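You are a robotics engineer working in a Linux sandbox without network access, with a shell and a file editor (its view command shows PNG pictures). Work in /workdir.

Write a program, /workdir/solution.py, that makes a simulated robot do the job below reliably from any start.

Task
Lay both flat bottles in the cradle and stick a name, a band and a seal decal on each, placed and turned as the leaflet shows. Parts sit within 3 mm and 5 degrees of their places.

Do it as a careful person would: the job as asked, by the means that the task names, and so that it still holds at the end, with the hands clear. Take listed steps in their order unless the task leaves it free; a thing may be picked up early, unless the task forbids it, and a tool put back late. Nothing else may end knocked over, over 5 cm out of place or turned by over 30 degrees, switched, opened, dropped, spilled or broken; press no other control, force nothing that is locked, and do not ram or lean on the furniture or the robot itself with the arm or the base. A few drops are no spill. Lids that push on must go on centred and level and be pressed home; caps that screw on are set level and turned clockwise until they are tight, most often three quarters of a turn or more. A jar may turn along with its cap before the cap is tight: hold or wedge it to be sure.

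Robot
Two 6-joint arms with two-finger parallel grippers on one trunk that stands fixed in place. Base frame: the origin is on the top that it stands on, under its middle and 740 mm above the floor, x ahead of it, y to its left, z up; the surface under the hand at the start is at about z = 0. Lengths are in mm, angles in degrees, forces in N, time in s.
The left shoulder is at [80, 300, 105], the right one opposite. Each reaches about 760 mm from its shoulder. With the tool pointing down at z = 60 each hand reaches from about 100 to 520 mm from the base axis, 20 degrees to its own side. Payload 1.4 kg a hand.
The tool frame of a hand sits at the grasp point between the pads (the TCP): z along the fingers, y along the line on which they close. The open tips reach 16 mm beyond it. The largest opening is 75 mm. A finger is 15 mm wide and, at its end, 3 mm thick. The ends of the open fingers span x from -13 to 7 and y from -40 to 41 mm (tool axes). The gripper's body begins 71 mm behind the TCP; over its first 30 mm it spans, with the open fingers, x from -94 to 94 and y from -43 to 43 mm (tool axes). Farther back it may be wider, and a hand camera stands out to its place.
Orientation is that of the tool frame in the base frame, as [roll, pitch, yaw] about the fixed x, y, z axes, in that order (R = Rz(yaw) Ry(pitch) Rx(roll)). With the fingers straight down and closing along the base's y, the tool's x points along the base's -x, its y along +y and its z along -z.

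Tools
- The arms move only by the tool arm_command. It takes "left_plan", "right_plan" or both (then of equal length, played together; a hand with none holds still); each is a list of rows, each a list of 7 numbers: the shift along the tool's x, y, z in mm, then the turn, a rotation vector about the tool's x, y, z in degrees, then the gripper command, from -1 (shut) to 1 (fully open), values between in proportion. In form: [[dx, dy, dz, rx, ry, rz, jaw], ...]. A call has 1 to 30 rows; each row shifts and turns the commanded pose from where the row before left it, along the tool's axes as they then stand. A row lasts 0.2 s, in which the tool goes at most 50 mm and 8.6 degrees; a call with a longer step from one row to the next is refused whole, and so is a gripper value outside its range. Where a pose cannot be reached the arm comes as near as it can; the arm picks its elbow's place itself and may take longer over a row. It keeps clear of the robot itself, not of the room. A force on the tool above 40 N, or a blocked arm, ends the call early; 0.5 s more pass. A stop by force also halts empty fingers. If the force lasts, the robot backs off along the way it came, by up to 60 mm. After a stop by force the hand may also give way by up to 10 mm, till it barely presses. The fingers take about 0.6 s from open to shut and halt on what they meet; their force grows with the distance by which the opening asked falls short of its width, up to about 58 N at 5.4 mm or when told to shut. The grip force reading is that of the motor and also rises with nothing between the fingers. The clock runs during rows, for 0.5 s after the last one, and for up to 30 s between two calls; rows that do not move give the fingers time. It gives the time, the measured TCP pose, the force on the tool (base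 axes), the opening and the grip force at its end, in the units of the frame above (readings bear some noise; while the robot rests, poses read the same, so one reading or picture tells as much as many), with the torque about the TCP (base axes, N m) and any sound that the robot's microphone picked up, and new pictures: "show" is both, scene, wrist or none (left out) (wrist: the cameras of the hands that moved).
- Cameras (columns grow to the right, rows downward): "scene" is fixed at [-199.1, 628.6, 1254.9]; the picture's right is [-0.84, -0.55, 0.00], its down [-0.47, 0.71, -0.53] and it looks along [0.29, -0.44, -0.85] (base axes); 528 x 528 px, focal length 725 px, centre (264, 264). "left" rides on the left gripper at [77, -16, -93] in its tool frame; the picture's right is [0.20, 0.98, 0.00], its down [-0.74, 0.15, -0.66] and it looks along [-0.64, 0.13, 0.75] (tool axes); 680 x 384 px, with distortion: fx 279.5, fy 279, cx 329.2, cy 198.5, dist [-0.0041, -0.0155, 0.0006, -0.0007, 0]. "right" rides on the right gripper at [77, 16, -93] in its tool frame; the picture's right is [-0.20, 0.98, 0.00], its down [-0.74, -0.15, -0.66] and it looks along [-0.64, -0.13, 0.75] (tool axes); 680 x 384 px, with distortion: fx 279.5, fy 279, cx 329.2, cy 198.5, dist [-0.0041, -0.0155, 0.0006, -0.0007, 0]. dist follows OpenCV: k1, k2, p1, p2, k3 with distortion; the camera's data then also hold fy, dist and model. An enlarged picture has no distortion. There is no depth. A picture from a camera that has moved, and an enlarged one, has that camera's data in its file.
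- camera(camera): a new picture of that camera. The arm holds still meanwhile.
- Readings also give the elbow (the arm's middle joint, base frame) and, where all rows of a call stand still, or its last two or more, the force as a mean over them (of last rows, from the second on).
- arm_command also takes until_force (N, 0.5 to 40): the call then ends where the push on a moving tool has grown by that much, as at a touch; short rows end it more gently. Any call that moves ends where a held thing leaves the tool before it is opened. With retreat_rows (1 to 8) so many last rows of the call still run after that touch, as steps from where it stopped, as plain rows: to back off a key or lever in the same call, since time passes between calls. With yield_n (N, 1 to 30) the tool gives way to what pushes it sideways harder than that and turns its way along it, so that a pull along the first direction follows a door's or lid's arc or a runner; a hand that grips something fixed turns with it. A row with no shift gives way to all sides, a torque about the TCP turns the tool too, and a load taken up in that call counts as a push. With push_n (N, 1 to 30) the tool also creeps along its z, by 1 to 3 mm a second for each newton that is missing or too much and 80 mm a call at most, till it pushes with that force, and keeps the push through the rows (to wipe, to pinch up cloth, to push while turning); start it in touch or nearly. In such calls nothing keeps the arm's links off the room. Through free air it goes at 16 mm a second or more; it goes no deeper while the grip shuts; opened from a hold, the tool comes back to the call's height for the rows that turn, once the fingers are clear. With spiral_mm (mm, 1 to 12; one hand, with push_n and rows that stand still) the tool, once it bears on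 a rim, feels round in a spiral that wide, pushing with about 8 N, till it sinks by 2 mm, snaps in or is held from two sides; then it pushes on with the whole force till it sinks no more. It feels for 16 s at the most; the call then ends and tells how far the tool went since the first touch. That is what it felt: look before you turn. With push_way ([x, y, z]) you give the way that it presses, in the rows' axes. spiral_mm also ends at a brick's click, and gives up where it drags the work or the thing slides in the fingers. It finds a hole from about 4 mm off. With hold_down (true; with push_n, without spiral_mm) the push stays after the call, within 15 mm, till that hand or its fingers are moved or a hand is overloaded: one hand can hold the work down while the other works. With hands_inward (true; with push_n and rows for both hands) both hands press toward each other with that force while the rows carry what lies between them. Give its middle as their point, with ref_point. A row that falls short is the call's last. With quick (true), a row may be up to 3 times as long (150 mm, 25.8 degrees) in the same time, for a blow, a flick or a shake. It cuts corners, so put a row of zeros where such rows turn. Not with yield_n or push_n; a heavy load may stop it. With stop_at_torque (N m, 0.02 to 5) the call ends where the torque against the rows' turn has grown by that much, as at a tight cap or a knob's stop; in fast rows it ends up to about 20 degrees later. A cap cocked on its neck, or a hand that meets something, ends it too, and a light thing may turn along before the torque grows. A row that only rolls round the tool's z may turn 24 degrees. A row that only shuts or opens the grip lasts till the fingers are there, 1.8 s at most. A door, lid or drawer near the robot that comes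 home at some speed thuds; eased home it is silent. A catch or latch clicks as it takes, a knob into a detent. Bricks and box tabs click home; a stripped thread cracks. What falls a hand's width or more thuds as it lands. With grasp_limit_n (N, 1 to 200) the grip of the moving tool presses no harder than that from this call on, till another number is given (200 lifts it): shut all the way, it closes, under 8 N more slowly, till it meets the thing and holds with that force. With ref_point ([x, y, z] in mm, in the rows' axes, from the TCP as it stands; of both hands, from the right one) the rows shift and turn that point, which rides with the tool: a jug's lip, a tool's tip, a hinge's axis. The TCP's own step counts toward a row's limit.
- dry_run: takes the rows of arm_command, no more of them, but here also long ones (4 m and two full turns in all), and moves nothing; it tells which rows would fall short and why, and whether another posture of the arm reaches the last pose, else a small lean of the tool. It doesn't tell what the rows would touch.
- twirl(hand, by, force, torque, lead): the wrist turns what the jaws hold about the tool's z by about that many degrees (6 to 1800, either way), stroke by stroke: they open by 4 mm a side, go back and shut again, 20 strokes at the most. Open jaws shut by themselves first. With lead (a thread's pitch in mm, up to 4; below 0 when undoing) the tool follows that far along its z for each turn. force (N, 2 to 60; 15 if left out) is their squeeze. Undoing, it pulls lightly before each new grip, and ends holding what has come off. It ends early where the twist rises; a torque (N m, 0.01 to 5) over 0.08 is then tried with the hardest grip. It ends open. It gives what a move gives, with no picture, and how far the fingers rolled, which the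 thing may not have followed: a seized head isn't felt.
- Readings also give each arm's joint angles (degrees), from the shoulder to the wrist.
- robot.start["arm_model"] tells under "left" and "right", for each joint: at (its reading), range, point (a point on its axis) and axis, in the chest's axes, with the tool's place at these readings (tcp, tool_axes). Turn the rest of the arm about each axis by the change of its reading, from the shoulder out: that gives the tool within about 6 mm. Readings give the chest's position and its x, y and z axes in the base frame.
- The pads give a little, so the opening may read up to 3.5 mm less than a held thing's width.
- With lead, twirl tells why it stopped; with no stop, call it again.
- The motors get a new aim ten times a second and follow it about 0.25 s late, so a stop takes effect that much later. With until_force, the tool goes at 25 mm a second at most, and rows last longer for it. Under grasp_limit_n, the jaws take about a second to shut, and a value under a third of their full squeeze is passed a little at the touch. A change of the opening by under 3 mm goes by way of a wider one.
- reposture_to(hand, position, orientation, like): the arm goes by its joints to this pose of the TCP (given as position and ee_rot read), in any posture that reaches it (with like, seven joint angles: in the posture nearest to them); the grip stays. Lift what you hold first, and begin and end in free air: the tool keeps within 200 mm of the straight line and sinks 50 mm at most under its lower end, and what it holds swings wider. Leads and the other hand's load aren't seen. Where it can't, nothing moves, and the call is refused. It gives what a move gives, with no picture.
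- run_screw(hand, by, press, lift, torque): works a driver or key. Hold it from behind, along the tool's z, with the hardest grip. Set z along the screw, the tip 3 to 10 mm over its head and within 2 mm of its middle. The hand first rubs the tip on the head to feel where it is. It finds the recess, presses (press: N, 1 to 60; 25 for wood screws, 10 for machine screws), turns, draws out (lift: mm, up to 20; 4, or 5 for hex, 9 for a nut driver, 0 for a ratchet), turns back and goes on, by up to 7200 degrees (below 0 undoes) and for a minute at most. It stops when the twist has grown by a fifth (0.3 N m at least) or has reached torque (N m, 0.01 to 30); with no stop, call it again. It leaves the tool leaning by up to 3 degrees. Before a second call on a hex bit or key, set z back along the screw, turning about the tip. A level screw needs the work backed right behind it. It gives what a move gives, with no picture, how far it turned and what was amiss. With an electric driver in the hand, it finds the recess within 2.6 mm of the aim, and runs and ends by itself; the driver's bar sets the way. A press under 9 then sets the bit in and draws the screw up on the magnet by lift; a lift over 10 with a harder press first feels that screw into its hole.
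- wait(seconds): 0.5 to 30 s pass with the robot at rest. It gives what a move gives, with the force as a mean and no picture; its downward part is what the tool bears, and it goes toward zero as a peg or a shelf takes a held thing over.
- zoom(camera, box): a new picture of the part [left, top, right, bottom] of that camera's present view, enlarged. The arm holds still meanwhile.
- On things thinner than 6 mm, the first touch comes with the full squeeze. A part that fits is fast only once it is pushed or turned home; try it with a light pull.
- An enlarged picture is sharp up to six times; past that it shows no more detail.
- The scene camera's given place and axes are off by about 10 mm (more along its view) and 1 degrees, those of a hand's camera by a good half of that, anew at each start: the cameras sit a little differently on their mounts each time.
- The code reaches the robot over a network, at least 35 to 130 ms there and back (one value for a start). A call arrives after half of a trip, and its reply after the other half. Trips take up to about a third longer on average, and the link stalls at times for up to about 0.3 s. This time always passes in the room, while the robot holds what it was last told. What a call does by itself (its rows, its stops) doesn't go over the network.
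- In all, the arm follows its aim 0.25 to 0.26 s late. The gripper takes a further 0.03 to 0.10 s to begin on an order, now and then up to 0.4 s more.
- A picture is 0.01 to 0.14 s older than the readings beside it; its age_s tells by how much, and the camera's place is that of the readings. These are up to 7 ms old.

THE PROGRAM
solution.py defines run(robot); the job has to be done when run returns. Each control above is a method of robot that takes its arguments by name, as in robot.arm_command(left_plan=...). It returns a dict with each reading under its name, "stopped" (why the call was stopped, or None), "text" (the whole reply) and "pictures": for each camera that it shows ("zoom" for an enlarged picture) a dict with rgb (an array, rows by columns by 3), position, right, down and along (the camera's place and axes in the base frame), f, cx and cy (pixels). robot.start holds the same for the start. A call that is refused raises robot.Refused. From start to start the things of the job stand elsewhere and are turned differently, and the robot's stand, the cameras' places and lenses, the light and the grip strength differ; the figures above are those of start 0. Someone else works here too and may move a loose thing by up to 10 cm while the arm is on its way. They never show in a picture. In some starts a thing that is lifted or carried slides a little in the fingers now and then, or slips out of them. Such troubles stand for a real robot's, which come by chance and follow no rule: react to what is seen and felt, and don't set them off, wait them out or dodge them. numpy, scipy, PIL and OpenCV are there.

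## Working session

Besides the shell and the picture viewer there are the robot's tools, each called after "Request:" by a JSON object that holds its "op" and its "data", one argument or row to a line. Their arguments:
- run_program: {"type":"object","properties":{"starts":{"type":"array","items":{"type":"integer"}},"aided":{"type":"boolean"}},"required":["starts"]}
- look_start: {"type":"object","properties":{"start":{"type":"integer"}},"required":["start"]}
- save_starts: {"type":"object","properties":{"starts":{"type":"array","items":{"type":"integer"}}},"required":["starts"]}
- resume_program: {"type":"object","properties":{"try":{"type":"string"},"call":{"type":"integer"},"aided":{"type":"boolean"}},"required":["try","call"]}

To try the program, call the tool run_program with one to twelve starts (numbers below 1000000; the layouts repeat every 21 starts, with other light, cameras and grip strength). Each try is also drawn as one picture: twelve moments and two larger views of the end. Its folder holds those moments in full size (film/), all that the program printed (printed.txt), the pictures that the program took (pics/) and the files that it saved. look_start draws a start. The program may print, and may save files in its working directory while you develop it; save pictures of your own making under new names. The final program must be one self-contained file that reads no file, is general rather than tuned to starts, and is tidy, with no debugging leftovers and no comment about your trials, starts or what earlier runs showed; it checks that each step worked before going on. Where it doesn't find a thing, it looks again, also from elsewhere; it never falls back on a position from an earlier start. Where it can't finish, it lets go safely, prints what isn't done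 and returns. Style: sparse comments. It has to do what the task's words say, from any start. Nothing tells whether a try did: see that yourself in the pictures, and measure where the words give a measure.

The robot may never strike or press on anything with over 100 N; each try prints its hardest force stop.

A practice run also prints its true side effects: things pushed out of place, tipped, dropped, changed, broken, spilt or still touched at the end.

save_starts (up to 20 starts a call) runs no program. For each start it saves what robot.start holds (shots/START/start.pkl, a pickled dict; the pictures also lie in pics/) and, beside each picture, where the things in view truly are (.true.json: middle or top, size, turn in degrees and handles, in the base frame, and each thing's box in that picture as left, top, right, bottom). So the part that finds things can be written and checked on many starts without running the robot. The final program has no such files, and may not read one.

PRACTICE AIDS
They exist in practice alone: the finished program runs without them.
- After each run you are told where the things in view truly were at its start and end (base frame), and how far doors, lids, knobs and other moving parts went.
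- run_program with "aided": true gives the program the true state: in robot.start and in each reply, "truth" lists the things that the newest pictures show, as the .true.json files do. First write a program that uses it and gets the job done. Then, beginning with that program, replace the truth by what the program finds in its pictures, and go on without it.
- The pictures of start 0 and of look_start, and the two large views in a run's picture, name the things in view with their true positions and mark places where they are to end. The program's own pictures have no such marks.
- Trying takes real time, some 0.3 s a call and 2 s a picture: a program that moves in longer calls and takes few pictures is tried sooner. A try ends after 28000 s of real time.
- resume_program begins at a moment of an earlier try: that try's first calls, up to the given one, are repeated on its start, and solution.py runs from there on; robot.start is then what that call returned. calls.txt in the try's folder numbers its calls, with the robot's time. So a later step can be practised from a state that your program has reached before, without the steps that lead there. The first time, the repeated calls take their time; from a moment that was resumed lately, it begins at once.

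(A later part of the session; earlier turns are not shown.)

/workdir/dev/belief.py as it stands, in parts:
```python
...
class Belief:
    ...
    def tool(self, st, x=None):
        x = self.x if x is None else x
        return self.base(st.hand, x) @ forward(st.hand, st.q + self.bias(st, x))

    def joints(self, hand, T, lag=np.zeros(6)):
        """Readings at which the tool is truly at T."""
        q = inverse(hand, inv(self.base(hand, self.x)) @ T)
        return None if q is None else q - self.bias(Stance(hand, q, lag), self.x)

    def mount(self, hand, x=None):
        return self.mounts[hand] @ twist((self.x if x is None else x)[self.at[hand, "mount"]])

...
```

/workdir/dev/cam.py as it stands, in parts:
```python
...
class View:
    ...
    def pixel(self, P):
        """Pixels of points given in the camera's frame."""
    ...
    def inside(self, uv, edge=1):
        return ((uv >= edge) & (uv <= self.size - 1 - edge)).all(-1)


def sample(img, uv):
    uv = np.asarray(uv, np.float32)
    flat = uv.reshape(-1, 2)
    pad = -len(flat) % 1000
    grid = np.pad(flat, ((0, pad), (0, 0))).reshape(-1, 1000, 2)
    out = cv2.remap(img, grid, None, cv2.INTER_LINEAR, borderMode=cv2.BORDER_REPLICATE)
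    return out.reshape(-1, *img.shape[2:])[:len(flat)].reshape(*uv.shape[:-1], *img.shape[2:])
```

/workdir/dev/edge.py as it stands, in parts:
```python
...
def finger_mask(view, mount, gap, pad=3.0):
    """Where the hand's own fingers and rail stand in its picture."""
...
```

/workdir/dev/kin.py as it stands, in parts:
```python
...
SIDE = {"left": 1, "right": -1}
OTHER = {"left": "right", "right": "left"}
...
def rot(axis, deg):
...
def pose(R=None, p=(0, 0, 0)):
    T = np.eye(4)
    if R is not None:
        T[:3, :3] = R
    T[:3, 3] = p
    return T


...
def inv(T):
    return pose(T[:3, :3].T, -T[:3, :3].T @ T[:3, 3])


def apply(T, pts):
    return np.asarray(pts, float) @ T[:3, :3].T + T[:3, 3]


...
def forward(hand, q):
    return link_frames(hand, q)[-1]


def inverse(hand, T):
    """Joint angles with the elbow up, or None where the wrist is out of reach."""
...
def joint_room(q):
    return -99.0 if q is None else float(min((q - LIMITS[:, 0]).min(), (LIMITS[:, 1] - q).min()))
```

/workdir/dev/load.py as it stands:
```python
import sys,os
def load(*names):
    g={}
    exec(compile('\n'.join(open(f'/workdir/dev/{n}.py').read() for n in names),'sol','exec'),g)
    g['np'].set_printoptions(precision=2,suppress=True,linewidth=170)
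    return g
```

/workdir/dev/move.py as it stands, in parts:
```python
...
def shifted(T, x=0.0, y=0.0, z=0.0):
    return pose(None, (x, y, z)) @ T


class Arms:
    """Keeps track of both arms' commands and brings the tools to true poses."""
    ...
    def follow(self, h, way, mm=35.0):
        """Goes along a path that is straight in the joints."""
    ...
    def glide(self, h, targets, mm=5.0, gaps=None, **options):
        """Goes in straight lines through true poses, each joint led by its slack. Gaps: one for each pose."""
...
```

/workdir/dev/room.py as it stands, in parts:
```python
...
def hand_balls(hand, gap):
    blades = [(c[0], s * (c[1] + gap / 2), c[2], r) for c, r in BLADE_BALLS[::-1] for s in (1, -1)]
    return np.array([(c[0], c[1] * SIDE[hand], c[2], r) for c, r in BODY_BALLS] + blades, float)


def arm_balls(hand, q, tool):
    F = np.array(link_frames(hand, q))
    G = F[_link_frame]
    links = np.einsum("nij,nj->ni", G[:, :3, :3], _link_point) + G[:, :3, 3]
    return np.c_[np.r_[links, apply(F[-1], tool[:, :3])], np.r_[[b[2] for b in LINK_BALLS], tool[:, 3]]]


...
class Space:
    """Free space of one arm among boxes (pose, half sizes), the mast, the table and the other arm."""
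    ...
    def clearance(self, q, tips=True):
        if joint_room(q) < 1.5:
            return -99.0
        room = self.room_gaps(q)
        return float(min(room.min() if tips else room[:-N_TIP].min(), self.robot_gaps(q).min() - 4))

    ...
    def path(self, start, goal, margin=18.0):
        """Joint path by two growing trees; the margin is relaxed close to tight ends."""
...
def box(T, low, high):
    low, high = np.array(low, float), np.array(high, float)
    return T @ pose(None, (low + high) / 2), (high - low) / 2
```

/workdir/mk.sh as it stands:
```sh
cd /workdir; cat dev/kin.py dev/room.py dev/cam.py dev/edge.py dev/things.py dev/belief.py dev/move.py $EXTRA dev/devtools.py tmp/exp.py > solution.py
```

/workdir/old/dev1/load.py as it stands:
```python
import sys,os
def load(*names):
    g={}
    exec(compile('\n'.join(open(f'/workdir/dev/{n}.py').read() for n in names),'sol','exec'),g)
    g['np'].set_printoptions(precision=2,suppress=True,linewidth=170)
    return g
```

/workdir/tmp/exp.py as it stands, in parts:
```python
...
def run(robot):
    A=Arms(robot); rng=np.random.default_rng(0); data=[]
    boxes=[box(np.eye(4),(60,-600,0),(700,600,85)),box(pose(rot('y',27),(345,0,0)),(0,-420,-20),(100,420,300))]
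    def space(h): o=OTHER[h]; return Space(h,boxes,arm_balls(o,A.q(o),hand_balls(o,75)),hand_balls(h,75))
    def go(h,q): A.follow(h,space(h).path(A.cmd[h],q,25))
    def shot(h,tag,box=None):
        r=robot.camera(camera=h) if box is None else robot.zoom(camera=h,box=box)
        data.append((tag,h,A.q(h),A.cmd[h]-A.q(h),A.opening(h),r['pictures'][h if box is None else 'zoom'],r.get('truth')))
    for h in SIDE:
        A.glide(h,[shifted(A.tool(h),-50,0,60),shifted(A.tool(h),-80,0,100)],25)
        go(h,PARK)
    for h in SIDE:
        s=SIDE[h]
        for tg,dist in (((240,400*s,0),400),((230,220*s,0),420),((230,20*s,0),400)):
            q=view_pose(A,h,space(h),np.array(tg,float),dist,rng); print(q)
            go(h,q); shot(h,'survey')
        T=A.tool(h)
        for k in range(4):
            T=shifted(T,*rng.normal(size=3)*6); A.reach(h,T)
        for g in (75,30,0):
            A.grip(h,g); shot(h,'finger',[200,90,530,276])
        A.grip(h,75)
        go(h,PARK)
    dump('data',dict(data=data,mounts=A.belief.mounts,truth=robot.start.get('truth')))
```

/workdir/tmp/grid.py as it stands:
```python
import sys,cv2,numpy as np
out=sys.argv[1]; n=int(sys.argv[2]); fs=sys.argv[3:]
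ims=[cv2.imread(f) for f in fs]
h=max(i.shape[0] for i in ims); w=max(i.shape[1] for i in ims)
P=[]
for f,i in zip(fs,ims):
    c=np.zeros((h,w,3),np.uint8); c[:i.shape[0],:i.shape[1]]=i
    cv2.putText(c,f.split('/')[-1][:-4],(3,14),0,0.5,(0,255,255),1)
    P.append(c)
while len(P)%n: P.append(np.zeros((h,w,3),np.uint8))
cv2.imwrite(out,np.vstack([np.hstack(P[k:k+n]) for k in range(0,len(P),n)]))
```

Request:
{"op": "run_program", "data": {
  "starts": [7],
  "aided": true
}}

```text
start 7: the program crashed; ended at 0 s after 0 calls; force stops 0; side effects: none; picture: runs/026_start7/film.png
truly, at the start (base frame, mm): flat red bottle middle [345.0, 309.0, 17.0], turned -59.0 degrees; band decal middle [83.0, 162.0, 75.0], turned 35.0 degrees; name decal middle [112.0, 132.0, 75.0], turned -55.0 degrees; blue seal decal middle [133.0, 92.0, 75.0], turned 35.0 degrees; flat red bottle middle [247.0, -464.0, 17.0], turned -61.0 degrees; band decal middle [207.0, -276.0, 75.0], turned 37.0 degrees; name decal middle [237.0, -305.0, 75.0], turned -53.0 degrees; green seal decal middle [259.0, -344.0, 75.0], turned 37.0 degrees; decal feeder middle [264.0, -287.0, 38.0], turned -53.0 degrees; name decal carton middle [560.0, -390.0, 35.0], turned -87.0 degrees; decal squeegee middle [315.0, -60.0, 30.0], turned -90.0 degrees; decal feeder middle [140.0, 148.0, 38.0], turned -55.0 degrees; leaflet middle [485.0, -1.0, 133.0], turned -97.0 degrees; seal decal carton middle [550.0, -565.0, 35.0], turned -95.0 degrees
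truly, at the end (base frame, mm): flat red bottle middle [345.0, 309.0, 17.0], turned -59.0 degrees; band decal middle [83.0, 162.0, 75.0], turned 35.0 degrees; name decal middle [112.0, 132.0, 75.0], turned -55.0 degrees; blue seal decal middle [133.0, 92.0, 75.0], turned 35.0 degrees; flat red bottle middle [247.0, -464.0, 17.0], turned -61.0 degrees; band decal middle [207.0, -276.0, 75.0], turned 37.0 degrees; name decal middle [237.0, -305.0, 75.0], turned -53.0 degrees; green seal decal middle [259.0, -344.0, 75.0], turned 37.0 degrees; decal feeder middle [264.0, -287.0, 38.0], turned -53.0 degrees; name decal carton middle [560.0, -390.0, 35.0], turned -87.0 degrees; decal squeegee middle [315.0, -60.0, 30.0], turned -90.0 degrees; decal feeder middle [140.0, 148.0, 38.0], turned -55.0 degrees; leaflet middle [485.0, -1.0, 133.0], turned -97.0 degrees; seal decal carton middle [550.0, -565.0, 35.0], turned -95.0 degrees
Traceback (most recent call last):
  File "solution.py", line 738, in run
    A.glide(h,[shifted(A.tool(h),-50,0,60),shifted(A.tool(h),-80,0,100)],25)
    ~~~~~~~^^^^^^^^^^^^^^^^^^^^^^^^^^^^^^^^^^^^^^^^^^^^^^^^^^^^^^^^^^^^^^^^^
  File "solution.py", line 665, in glide
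    raise Trouble("a pose is out of reach")
<run_path>.Trouble: a pose is out of reach
```

```bash
cd /workdir && python3 - <<'E'
s=open('tmp/exp.py').read()
s=s.replace("A.glide(h,[shifted(A.tool(h),-50,0,60),shifted(A.tool(h),-80,0,100)],25)","A.follow(h,[A.cmd[h],np.array([A.cmd[h][0],-12,93,83,90,0])])")
open('tmp/exp.py','w').write(s)
E
sh mk.sh
```

```text
(no output)
```

Request:
{"op": "run_program", "data": {
  "starts": [7],
  "aided": true
}}

```text
start 7: the program crashed; ended at 10 s after 6 calls; force stops 0; side effects: none; picture: runs/027_start7/film.png
truly, at the start (base frame, mm): flat red bottle middle [345.0, 309.0, 17.0], turned -59.0 degrees; band decal middle [83.0, 162.0, 75.0], turned 35.0 degrees; name decal middle [112.0, 132.0, 75.0], turned -55.0 degrees; blue seal decal middle [133.0, 92.0, 75.0], turned 35.0 degrees; flat red bottle middle [247.0, -464.0, 17.0], turned -61.0 degrees; band decal middle [207.0, -276.0, 75.0], turned 37.0 degrees; name decal middle [237.0, -305.0, 75.0], turned -53.0 degrees; green seal decal middle [259.0, -344.0, 75.0], turned 37.0 degrees; decal feeder middle [264.0, -287.0, 38.0], turned -53.0 degrees; name decal carton middle [560.0, -390.0, 35.0], turned -87.0 degrees; decal squeegee middle [315.0, -60.0, 30.0], turned -90.0 degrees; decal feeder middle [140.0, 148.0, 38.0], turned -55.0 degrees; leaflet middle [485.0, -1.0, 133.0], turned -97.0 degrees; seal decal carton middle [550.0, -565.0, 35.0], turned -95.0 degrees
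truly, at the end (base frame, mm): flat red bottle middle [345.0, 309.0, 17.0], turned -59.0 degrees; band decal middle [83.0, 162.0, 75.0], turned 35.0 degrees; name decal middle [112.0, 132.0, 75.0], turned -55.0 degrees; blue seal decal middle [133.0, 92.0, 75.0], turned 35.0 degrees; flat red bottle middle [247.0, -464.0, 17.0], turned -61.0 degrees; band decal middle [207.0, -276.0, 75.0], turned 37.0 degrees; name decal middle [237.0, -305.0, 75.0], turned -53.0 degrees; green seal decal middle [259.0, -344.0, 75.0], turned 37.0 degrees; decal feeder middle [264.0, -287.0, 38.0], turned -53.0 degrees; seal decal carton middle [550.0, -565.0, 35.0], turned -95.0 degrees; name decal carton middle [560.0, -390.0, 35.0], turned -87.0 degrees; decal feeder middle [140.0, 148.0, 38.0], turned -55.0 degrees
None
Traceback (most recent call last):
  File "solution.py", line 744, in run
    go(h,q); shot(h,'survey')
    ~~^^^^^
  File "solution.py", line 733, in go
    def go(h,q): A.follow(h,space(h).path(A.cmd[h],q,25))
                            ~~~~~~~~~~~~~^^^^^^^^^^^^^^^
  File "solution.py", line 181, in path
    if self.line_free(start, goal, need):
       ~~~~~~~~~~~~~~^^^^^^^^^^^^^^^^^^^
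  File "solution.py", line 170, in line_free
    n = int(np.abs((b - a) * (1, 1, 1, 0.7, 0.5, 0.4)).max() / 1.6) + 1
                    ~~^~~
TypeError: unsupported operand type(s) for -: 'NoneType' and 'float'
```

```bash
cd /workdir && cat > tmp/vp.py <<'E'
import sys; sys.path.insert(0,'dev')
from load import load; globals().update(load('kin','room','cam','edge','things','belief','move','devtools'))
import pickle,time
class R: start=pickle.load(open('shots/7/start.pkl','rb'))
A=Arms(R)
PARK=np.array([-50,-15,85,70,90,0.])
boxes=[box(np.eye(4),(60,-600,0),(700,600,85)),box(pose(rot('y',27),(345,0,0)),(0,-420,-20),(100,420,300))]
for h in SIDE:
    o=OTHER[h]; sp=Space(h,boxes,arm_balls(o,PARK,hand_balls(o,75)),hand_balls(h,75)); M=A.belief.mount(h); s=SIDE[h]
    print(h,sp.clearance(PARK),forward(h,PARK)[:3,3])
    aim=Rotation.align_vectors([[0,0,1]],[[0,-0.25,0.97]])[0].as_matrix()
    for tg,dist in (((240,400*s,0),400),((230,220*s,0),420),((230,20*s,0),400),((230,220*s,0),300)):
        res=[]; t=time.time()
        for tilt in (0,12,24,36):
          for az in range(0,360,45 if tilt else 360):
            D=rot('z',az)@rot('y',180-tilt)
            for spin in range(0,360,20):
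                q=A.belief.joints(h,pose(D@rot('z',spin)@aim,np.array(tg)-D[:,2]*dist)@inv(M))
                if joint_room(q)>5 and sp.clearance(q)>28: res.append((tilt,az,spin,q.round()))
        print(tg,len(res),res[:3],time.time()-t)
E
python3 tmp/vp.py
```

```text
left 35.12592044589877 [241.35 516.13 287.82]
(240, 400, 0) 0 [] 0.09648442268371582
(230, 220, 0) 0 [] 0.0966336727142334
(230, 20, 0) 2 [(12, 315, 320, array([ 31., -28., 104.,  78.,  64., 108.])), (24, 315, 340, array([ 18., -33., 112.,  82.,  53.,  72.]))] 0.08669543266296387
(230, 220, 0) 0 [] 0.11106038093566895
right 35.12592044589877 [ 241.35 -516.13  287.82]
(240, -400, 0) 0 [] 0.09597253799438477
(230, -220, 0) 0 [] 0.09865355491638184
(230, -20, 0) 2 [(12, 45, 220, array([ 31., -28., 105.,  78.,  64., 108.])), (24, 45, 200, array([ 18., -33., 113.,  82.,  53.,  72.]))] 0.07972598075866699
(230, -220, 0) 0 [] 0.11086797714233398
```

```bash
cd /workdir && cat > tmp/vpf.py <<'E'
def view_pose(A, h, sp, points, dist, rng, clear=28):
    M, lens, middle, options = A.belief.mount(h), A.lens[h], points.mean(0), []
    mask = finger_mask(lens, M, A.gap[h], 4)
    for _ in range(4000):
        tilt, reach = rng.uniform(0, 50), dist * rng.uniform(0.8, 1.25)
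        D = rot("z", rng.uniform(0, 360)) @ rot("y", 180 - tilt)
        R = D @ rot("z", rng.uniform(0, 360)) @ rot("x", rng.uniform(-25, 8)) @ rot("y", rng.uniform(-22, 22))
        C = pose(R, middle - D[:, 2] * reach)
        if joint_room(inverse(h, C @ inv(M))) < 4: continue
        uv = lens.pixel(apply(inv(C), points))
        seen = (lens.inside(uv, 12) & (sample(mask, uv) < 0.5)).mean()
        q = A.belief.joints(h, C @ inv(M))
        if q is not None: options.append((150 * (1 - seen) + tilt + 0.1 * np.abs(q - A.q(h)).max() + 40 * abs(reach / dist - 1), q, tilt, seen, C[:3,3]))
    print(len(options))
    for cost, q, *x in sorted(options, key=lambda o: o[0]):
        if joint_room(q) > 4 and sp.clearance(q) > clear:
            print(q,x)
            return q
def patch(x,y,a,b): return np.array([(x+i*a,y+j*b,30) for i in (-1,-.5,0,.5,1) for j in (-1,-.5,0,.5,1)],float)
E
cat > tmp/vp.py <<'E'
import sys; sys.path.insert(0,'dev')
from load import load; globals().update(load('kin','room','cam','edge','things','belief','move','devtools'))
import pickle,time
exec(open('tmp/vpf.py').read())
class R: start=pickle.load(open('shots/7/start.pkl','rb'))
A=Arms(R); rng=np.random.default_rng(0)
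PARK=np.array([-50,-15,85,70,90,0.])
boxes=[box(np.eye(4),(60,-600,0),(700,600,85)),box(pose(rot('y',27),(345,0,0)),(0,-420,-20),(100,420,300))]
for h in SIDE:
    o=OTHER[h]; sp=Space(h,boxes,arm_balls(o,PARK,hand_balls(o,75)),hand_balls(h,75)); M=A.belief.mount(h); s=SIDE[h]
    for tg,dist in ((patch(280,380*s,130,130),340),(patch(160,470*s,110,70),300),(patch(250,200*s,130,130),340),(patch(230,30*s,150,130),340)):
        t=time.time(); view_pose(A,h,sp,tg,dist,rng); print(time.time()-t)
E
python3 tmp/vp.py
```

```text
148
[-56.7  -25.4  116.74  76.96  58.76  82.88] [3.634248153272357, np.float64(0.84), array([272.22, 363.05, 323.66])]
0.37876462936401367
211
[ -24.39  -29.12  119.22   77.19  123.42 -105.77] [5.55405800788531, np.float64(0.84), array([155.42, 498.77, 329.61])]
0.42040252685546875
120
[-11.22  -9.49  97.73  83.65  50.94  63.83] [3.9470030377477485, np.float64(0.88), array([273.08, 203.09, 367.53])]
0.35419273376464844
333
[27.62 -1.24 94.85 65.21 52.28 79.06] [3.328059892591362, np.float64(0.84), array([240.64,  45.52, 353.6 ])]
0.46062636375427246
159
[-55.11 -14.35 102.75  76.77  52.3   70.85] [0.9505955881706385, np.float64(0.8), array([ 283.5 , -375.72,  362.88])]
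0.3973870277404785
227
[-17.73 -16.48 113.38  80.15 121.05 -71.81] [0.23095539994138492, np.float64(0.88), array([ 159.12, -470.67,  304.29])]
0.43659448623657227
110
[-22.39 -18.95 111.54  77.01  48.11  60.37] [5.930801314654222, np.float64(0.88), array([ 246.51, -232.22,  342.  ])]
0.36252474784851074
290
[31.13  1.13 90.16 74.63 55.97 91.92] [4.162906724125598, np.float64(0.84), array([251.48, -19.26, 359.9 ])]
0.34128308296203613
```

```bash
cd /workdir && python3 - <<'E'
s=open('tmp/exp.py').read()
s=open('tmp/vpf.py').read().replace('print(len(options))','').replace('print(q,x)','pass')+s[s.index('PARK='):]
s=s.replace("for tg,dist in (((240,400*s,0),400),((230,220*s,0),420),((230,20*s,0),400)):","for tg,dist in ((patch(280,380*s,130,130),340),(patch(160,470*s,110,70),300),(patch(250,200*s,130,130),340),(patch(230,30*s,150,130),340)):")
s=s.replace("np.array(tg,float),dist,rng); print(q)","tg,dist,rng)")
open('tmp/exp.py','w').write(s)
E
sh mk.sh
```

```text
(no output)
```

Request:
{"op": "run_program", "data": {
  "starts": [7,8],
  "aided": true
}}

```text
start 7: the program ran to its end; ended at 80 s after 64 calls; force stops 0; side effects: none; picture: runs/028_start7/film.png
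truly, at the start (base frame, mm): flat red bottle middle [345.0, 309.0, 17.0], turned -59.0 degrees; band decal middle [83.0, 162.0, 75.0], turned 35.0 degrees; name decal middle [112.0, 132.0, 75.0], turned -55.0 degrees; blue seal decal middle [133.0, 92.0, 75.0], turned 35.0 degrees; flat red bottle middle [247.0, -464.0, 17.0], turned -61.0 degrees; band decal middle [207.0, -276.0, 75.0], turned 37.0 degrees; name decal middle [237.0, -305.0, 75.0], turned -53.0 degrees; green seal decal middle [259.0, -344.0, 75.0], turned 37.0 degrees; decal feeder middle [264.0, -287.0, 38.0], turned -53.0 degrees; name decal carton middle [560.0, -390.0, 35.0], turned -87.0 degrees; decal squeegee middle [315.0, -60.0, 30.0], turned -90.0 degrees; decal feeder middle [140.0, 148.0, 38.0], turned -55.0 degrees; leaflet middle [485.0, -1.0, 133.0], turned -97.0 degrees; seal decal carton middle [550.0, -565.0, 35.0], turned -95.0 degrees
truly, at the end (base frame, mm): flat red bottle middle [345.0, 309.0, 17.0], turned -59.0 degrees; band decal middle [83.0, 162.0, 75.0], turned 35.0 degrees; name decal middle [112.0, 132.0, 75.0], turned -55.0 degrees; blue seal decal middle [133.0, 92.0, 75.0], turned 35.0 degrees; flat red bottle middle [247.0, -464.0, 17.0], turned -61.0 degrees; band decal middle [207.0, -276.0, 75.0], turned 37.0 degrees; name decal middle [237.0, -305.0, 75.0], turned -53.0 degrees; green seal decal middle [259.0, -344.0, 75.0], turned 37.0 degrees; decal feeder middle [264.0, -287.0, 38.0], turned -53.0 degrees; seal decal carton middle [550.0, -565.0, 35.0], turned -95.0 degrees; name decal carton middle [560.0, -390.0, 35.0], turned -87.0 degrees; decal feeder middle [140.0, 148.0, 38.0], turned -55.0 degrees
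  settle 2 [ 0.  -0.2 -0.8  0.3 -0.   0.3]
  settle 2 [-0.2 -0.1 -0.4  0.4 -0.2  0.2]
  settle 3 [-0.5 -0.1  0.1 -0.3  0.1  0.4]
  settle 1 [ 0.   0.2 -0.1 -0.3  0.  -0.1]
  settle 4 [-0.   0.1 -0.   0.4  0.3  0.3]
  settle 3 [ 0.1  0.1 -0.  -0.   0.  -0. ]
  settle 0 [-0.3  0.6  0.4 -0.1  0.1  0. ]
  settle 3 [ 0.2 -0.2 -0.7 -0.4  0.4 -0.2]

start 8: the program ran to its end; ended at 81 s after 61 calls; force stops 0; side effects: none; picture: runs/028_start8/film.png
truly, at the start (base frame, mm): flat red bottle middle [241.0, 347.0, 17.0], turned -65.0 degrees; band decal middle [231.0, 229.0, 75.0], turned 11.0 degrees; name decal middle [244.0, 190.0, 75.0], turned -79.0 degrees; blue seal decal middle [246.0, 145.0, 75.0], turned 11.0 degrees; flat red bottle middle [356.0, -270.0, 17.0], turned -64.0 degrees; band decal middle [117.0, -165.0, 75.0], turned 1.0 degrees; name decal middle [123.0, -206.0, 75.0], turned -89.0 degrees; green seal decal middle [118.0, -251.0, 75.0], turned 1.0 degrees; decal feeder middle [277.0, 193.0, 38.0], turned -79.0 degrees; name decal carton middle [560.0, -290.0, 35.0], turned -87.0 degrees; seal decal carton middle [550.0, -465.0, 35.0], turned -95.0 degrees; decal feeder middle [156.0, -208.0, 38.0], turned -89.0 degrees; decal squeegee middle [315.0, 40.0, 30.0], turned -90.0 degrees; leaflet middle [448.0, 37.0, 133.0], turned -89.0 degrees
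truly, at the end (base frame, mm): flat red bottle middle [241.0, 347.0, 17.0], turned -65.0 degrees; band decal middle [231.0, 229.0, 75.0], turned 11.0 degrees; name decal middle [244.0, 190.0, 75.0], turned -79.0 degrees; blue seal decal middle [246.0, 145.0, 75.0], turned 11.0 degrees; flat red bottle middle [356.0, -270.0, 17.0], turned -64.0 degrees; band decal middle [117.0, -165.0, 75.0], turned 1.0 degrees; name decal middle [123.0, -206.0, 75.0], turned -89.0 degrees; green seal decal middle [118.0, -251.0, 75.0], turned 1.0 degrees; decal feeder middle [156.0, -208.0, 38.0], turned -89.0 degrees; decal feeder middle [277.0, 193.0, 38.0], turned -79.0 degrees; seal decal carton middle [550.0, -465.0, 35.0], turned -95.0 degrees; heel stop middle [165.0, -855.0, 39.0], turned -94.0 degrees; orange roller middle [295.0, -868.0, 20.0], turned 0.0 degrees
  settle 2 [-0.3 -0.1  0.5  0.  -0.1  0.1]
  settle 2 [ 0.1 -0.6 -0.6  0.  -0.5 -0.2]
  settle 0 [ 0.7 -0.2  0.3 -0.3 -0.  -0.1]
  settle 3 [ 0.8 -0.3  0.3  0.1 -0.7 -0. ]
  settle 2 [-0.3  0.2  0.2 -0.2 -0.3 -0. ]
  settle 1 [ 0.1 -0.6  0.3  0.1 -0.2 -0.1]
  settle 2 [ 0.1  0.1  0.5 -0.2  0.  -0.1]
  settle 3 [ 0.9  0.1  0.   0.3 -0.2  0.1]
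```

```bash
cd /workdir && python3 tmp/grid.py tmp/a.png 3 $(ls runs/028_start8/pics/*.png | grep -v 000_ | head -12)
```

```text
(no output)
```

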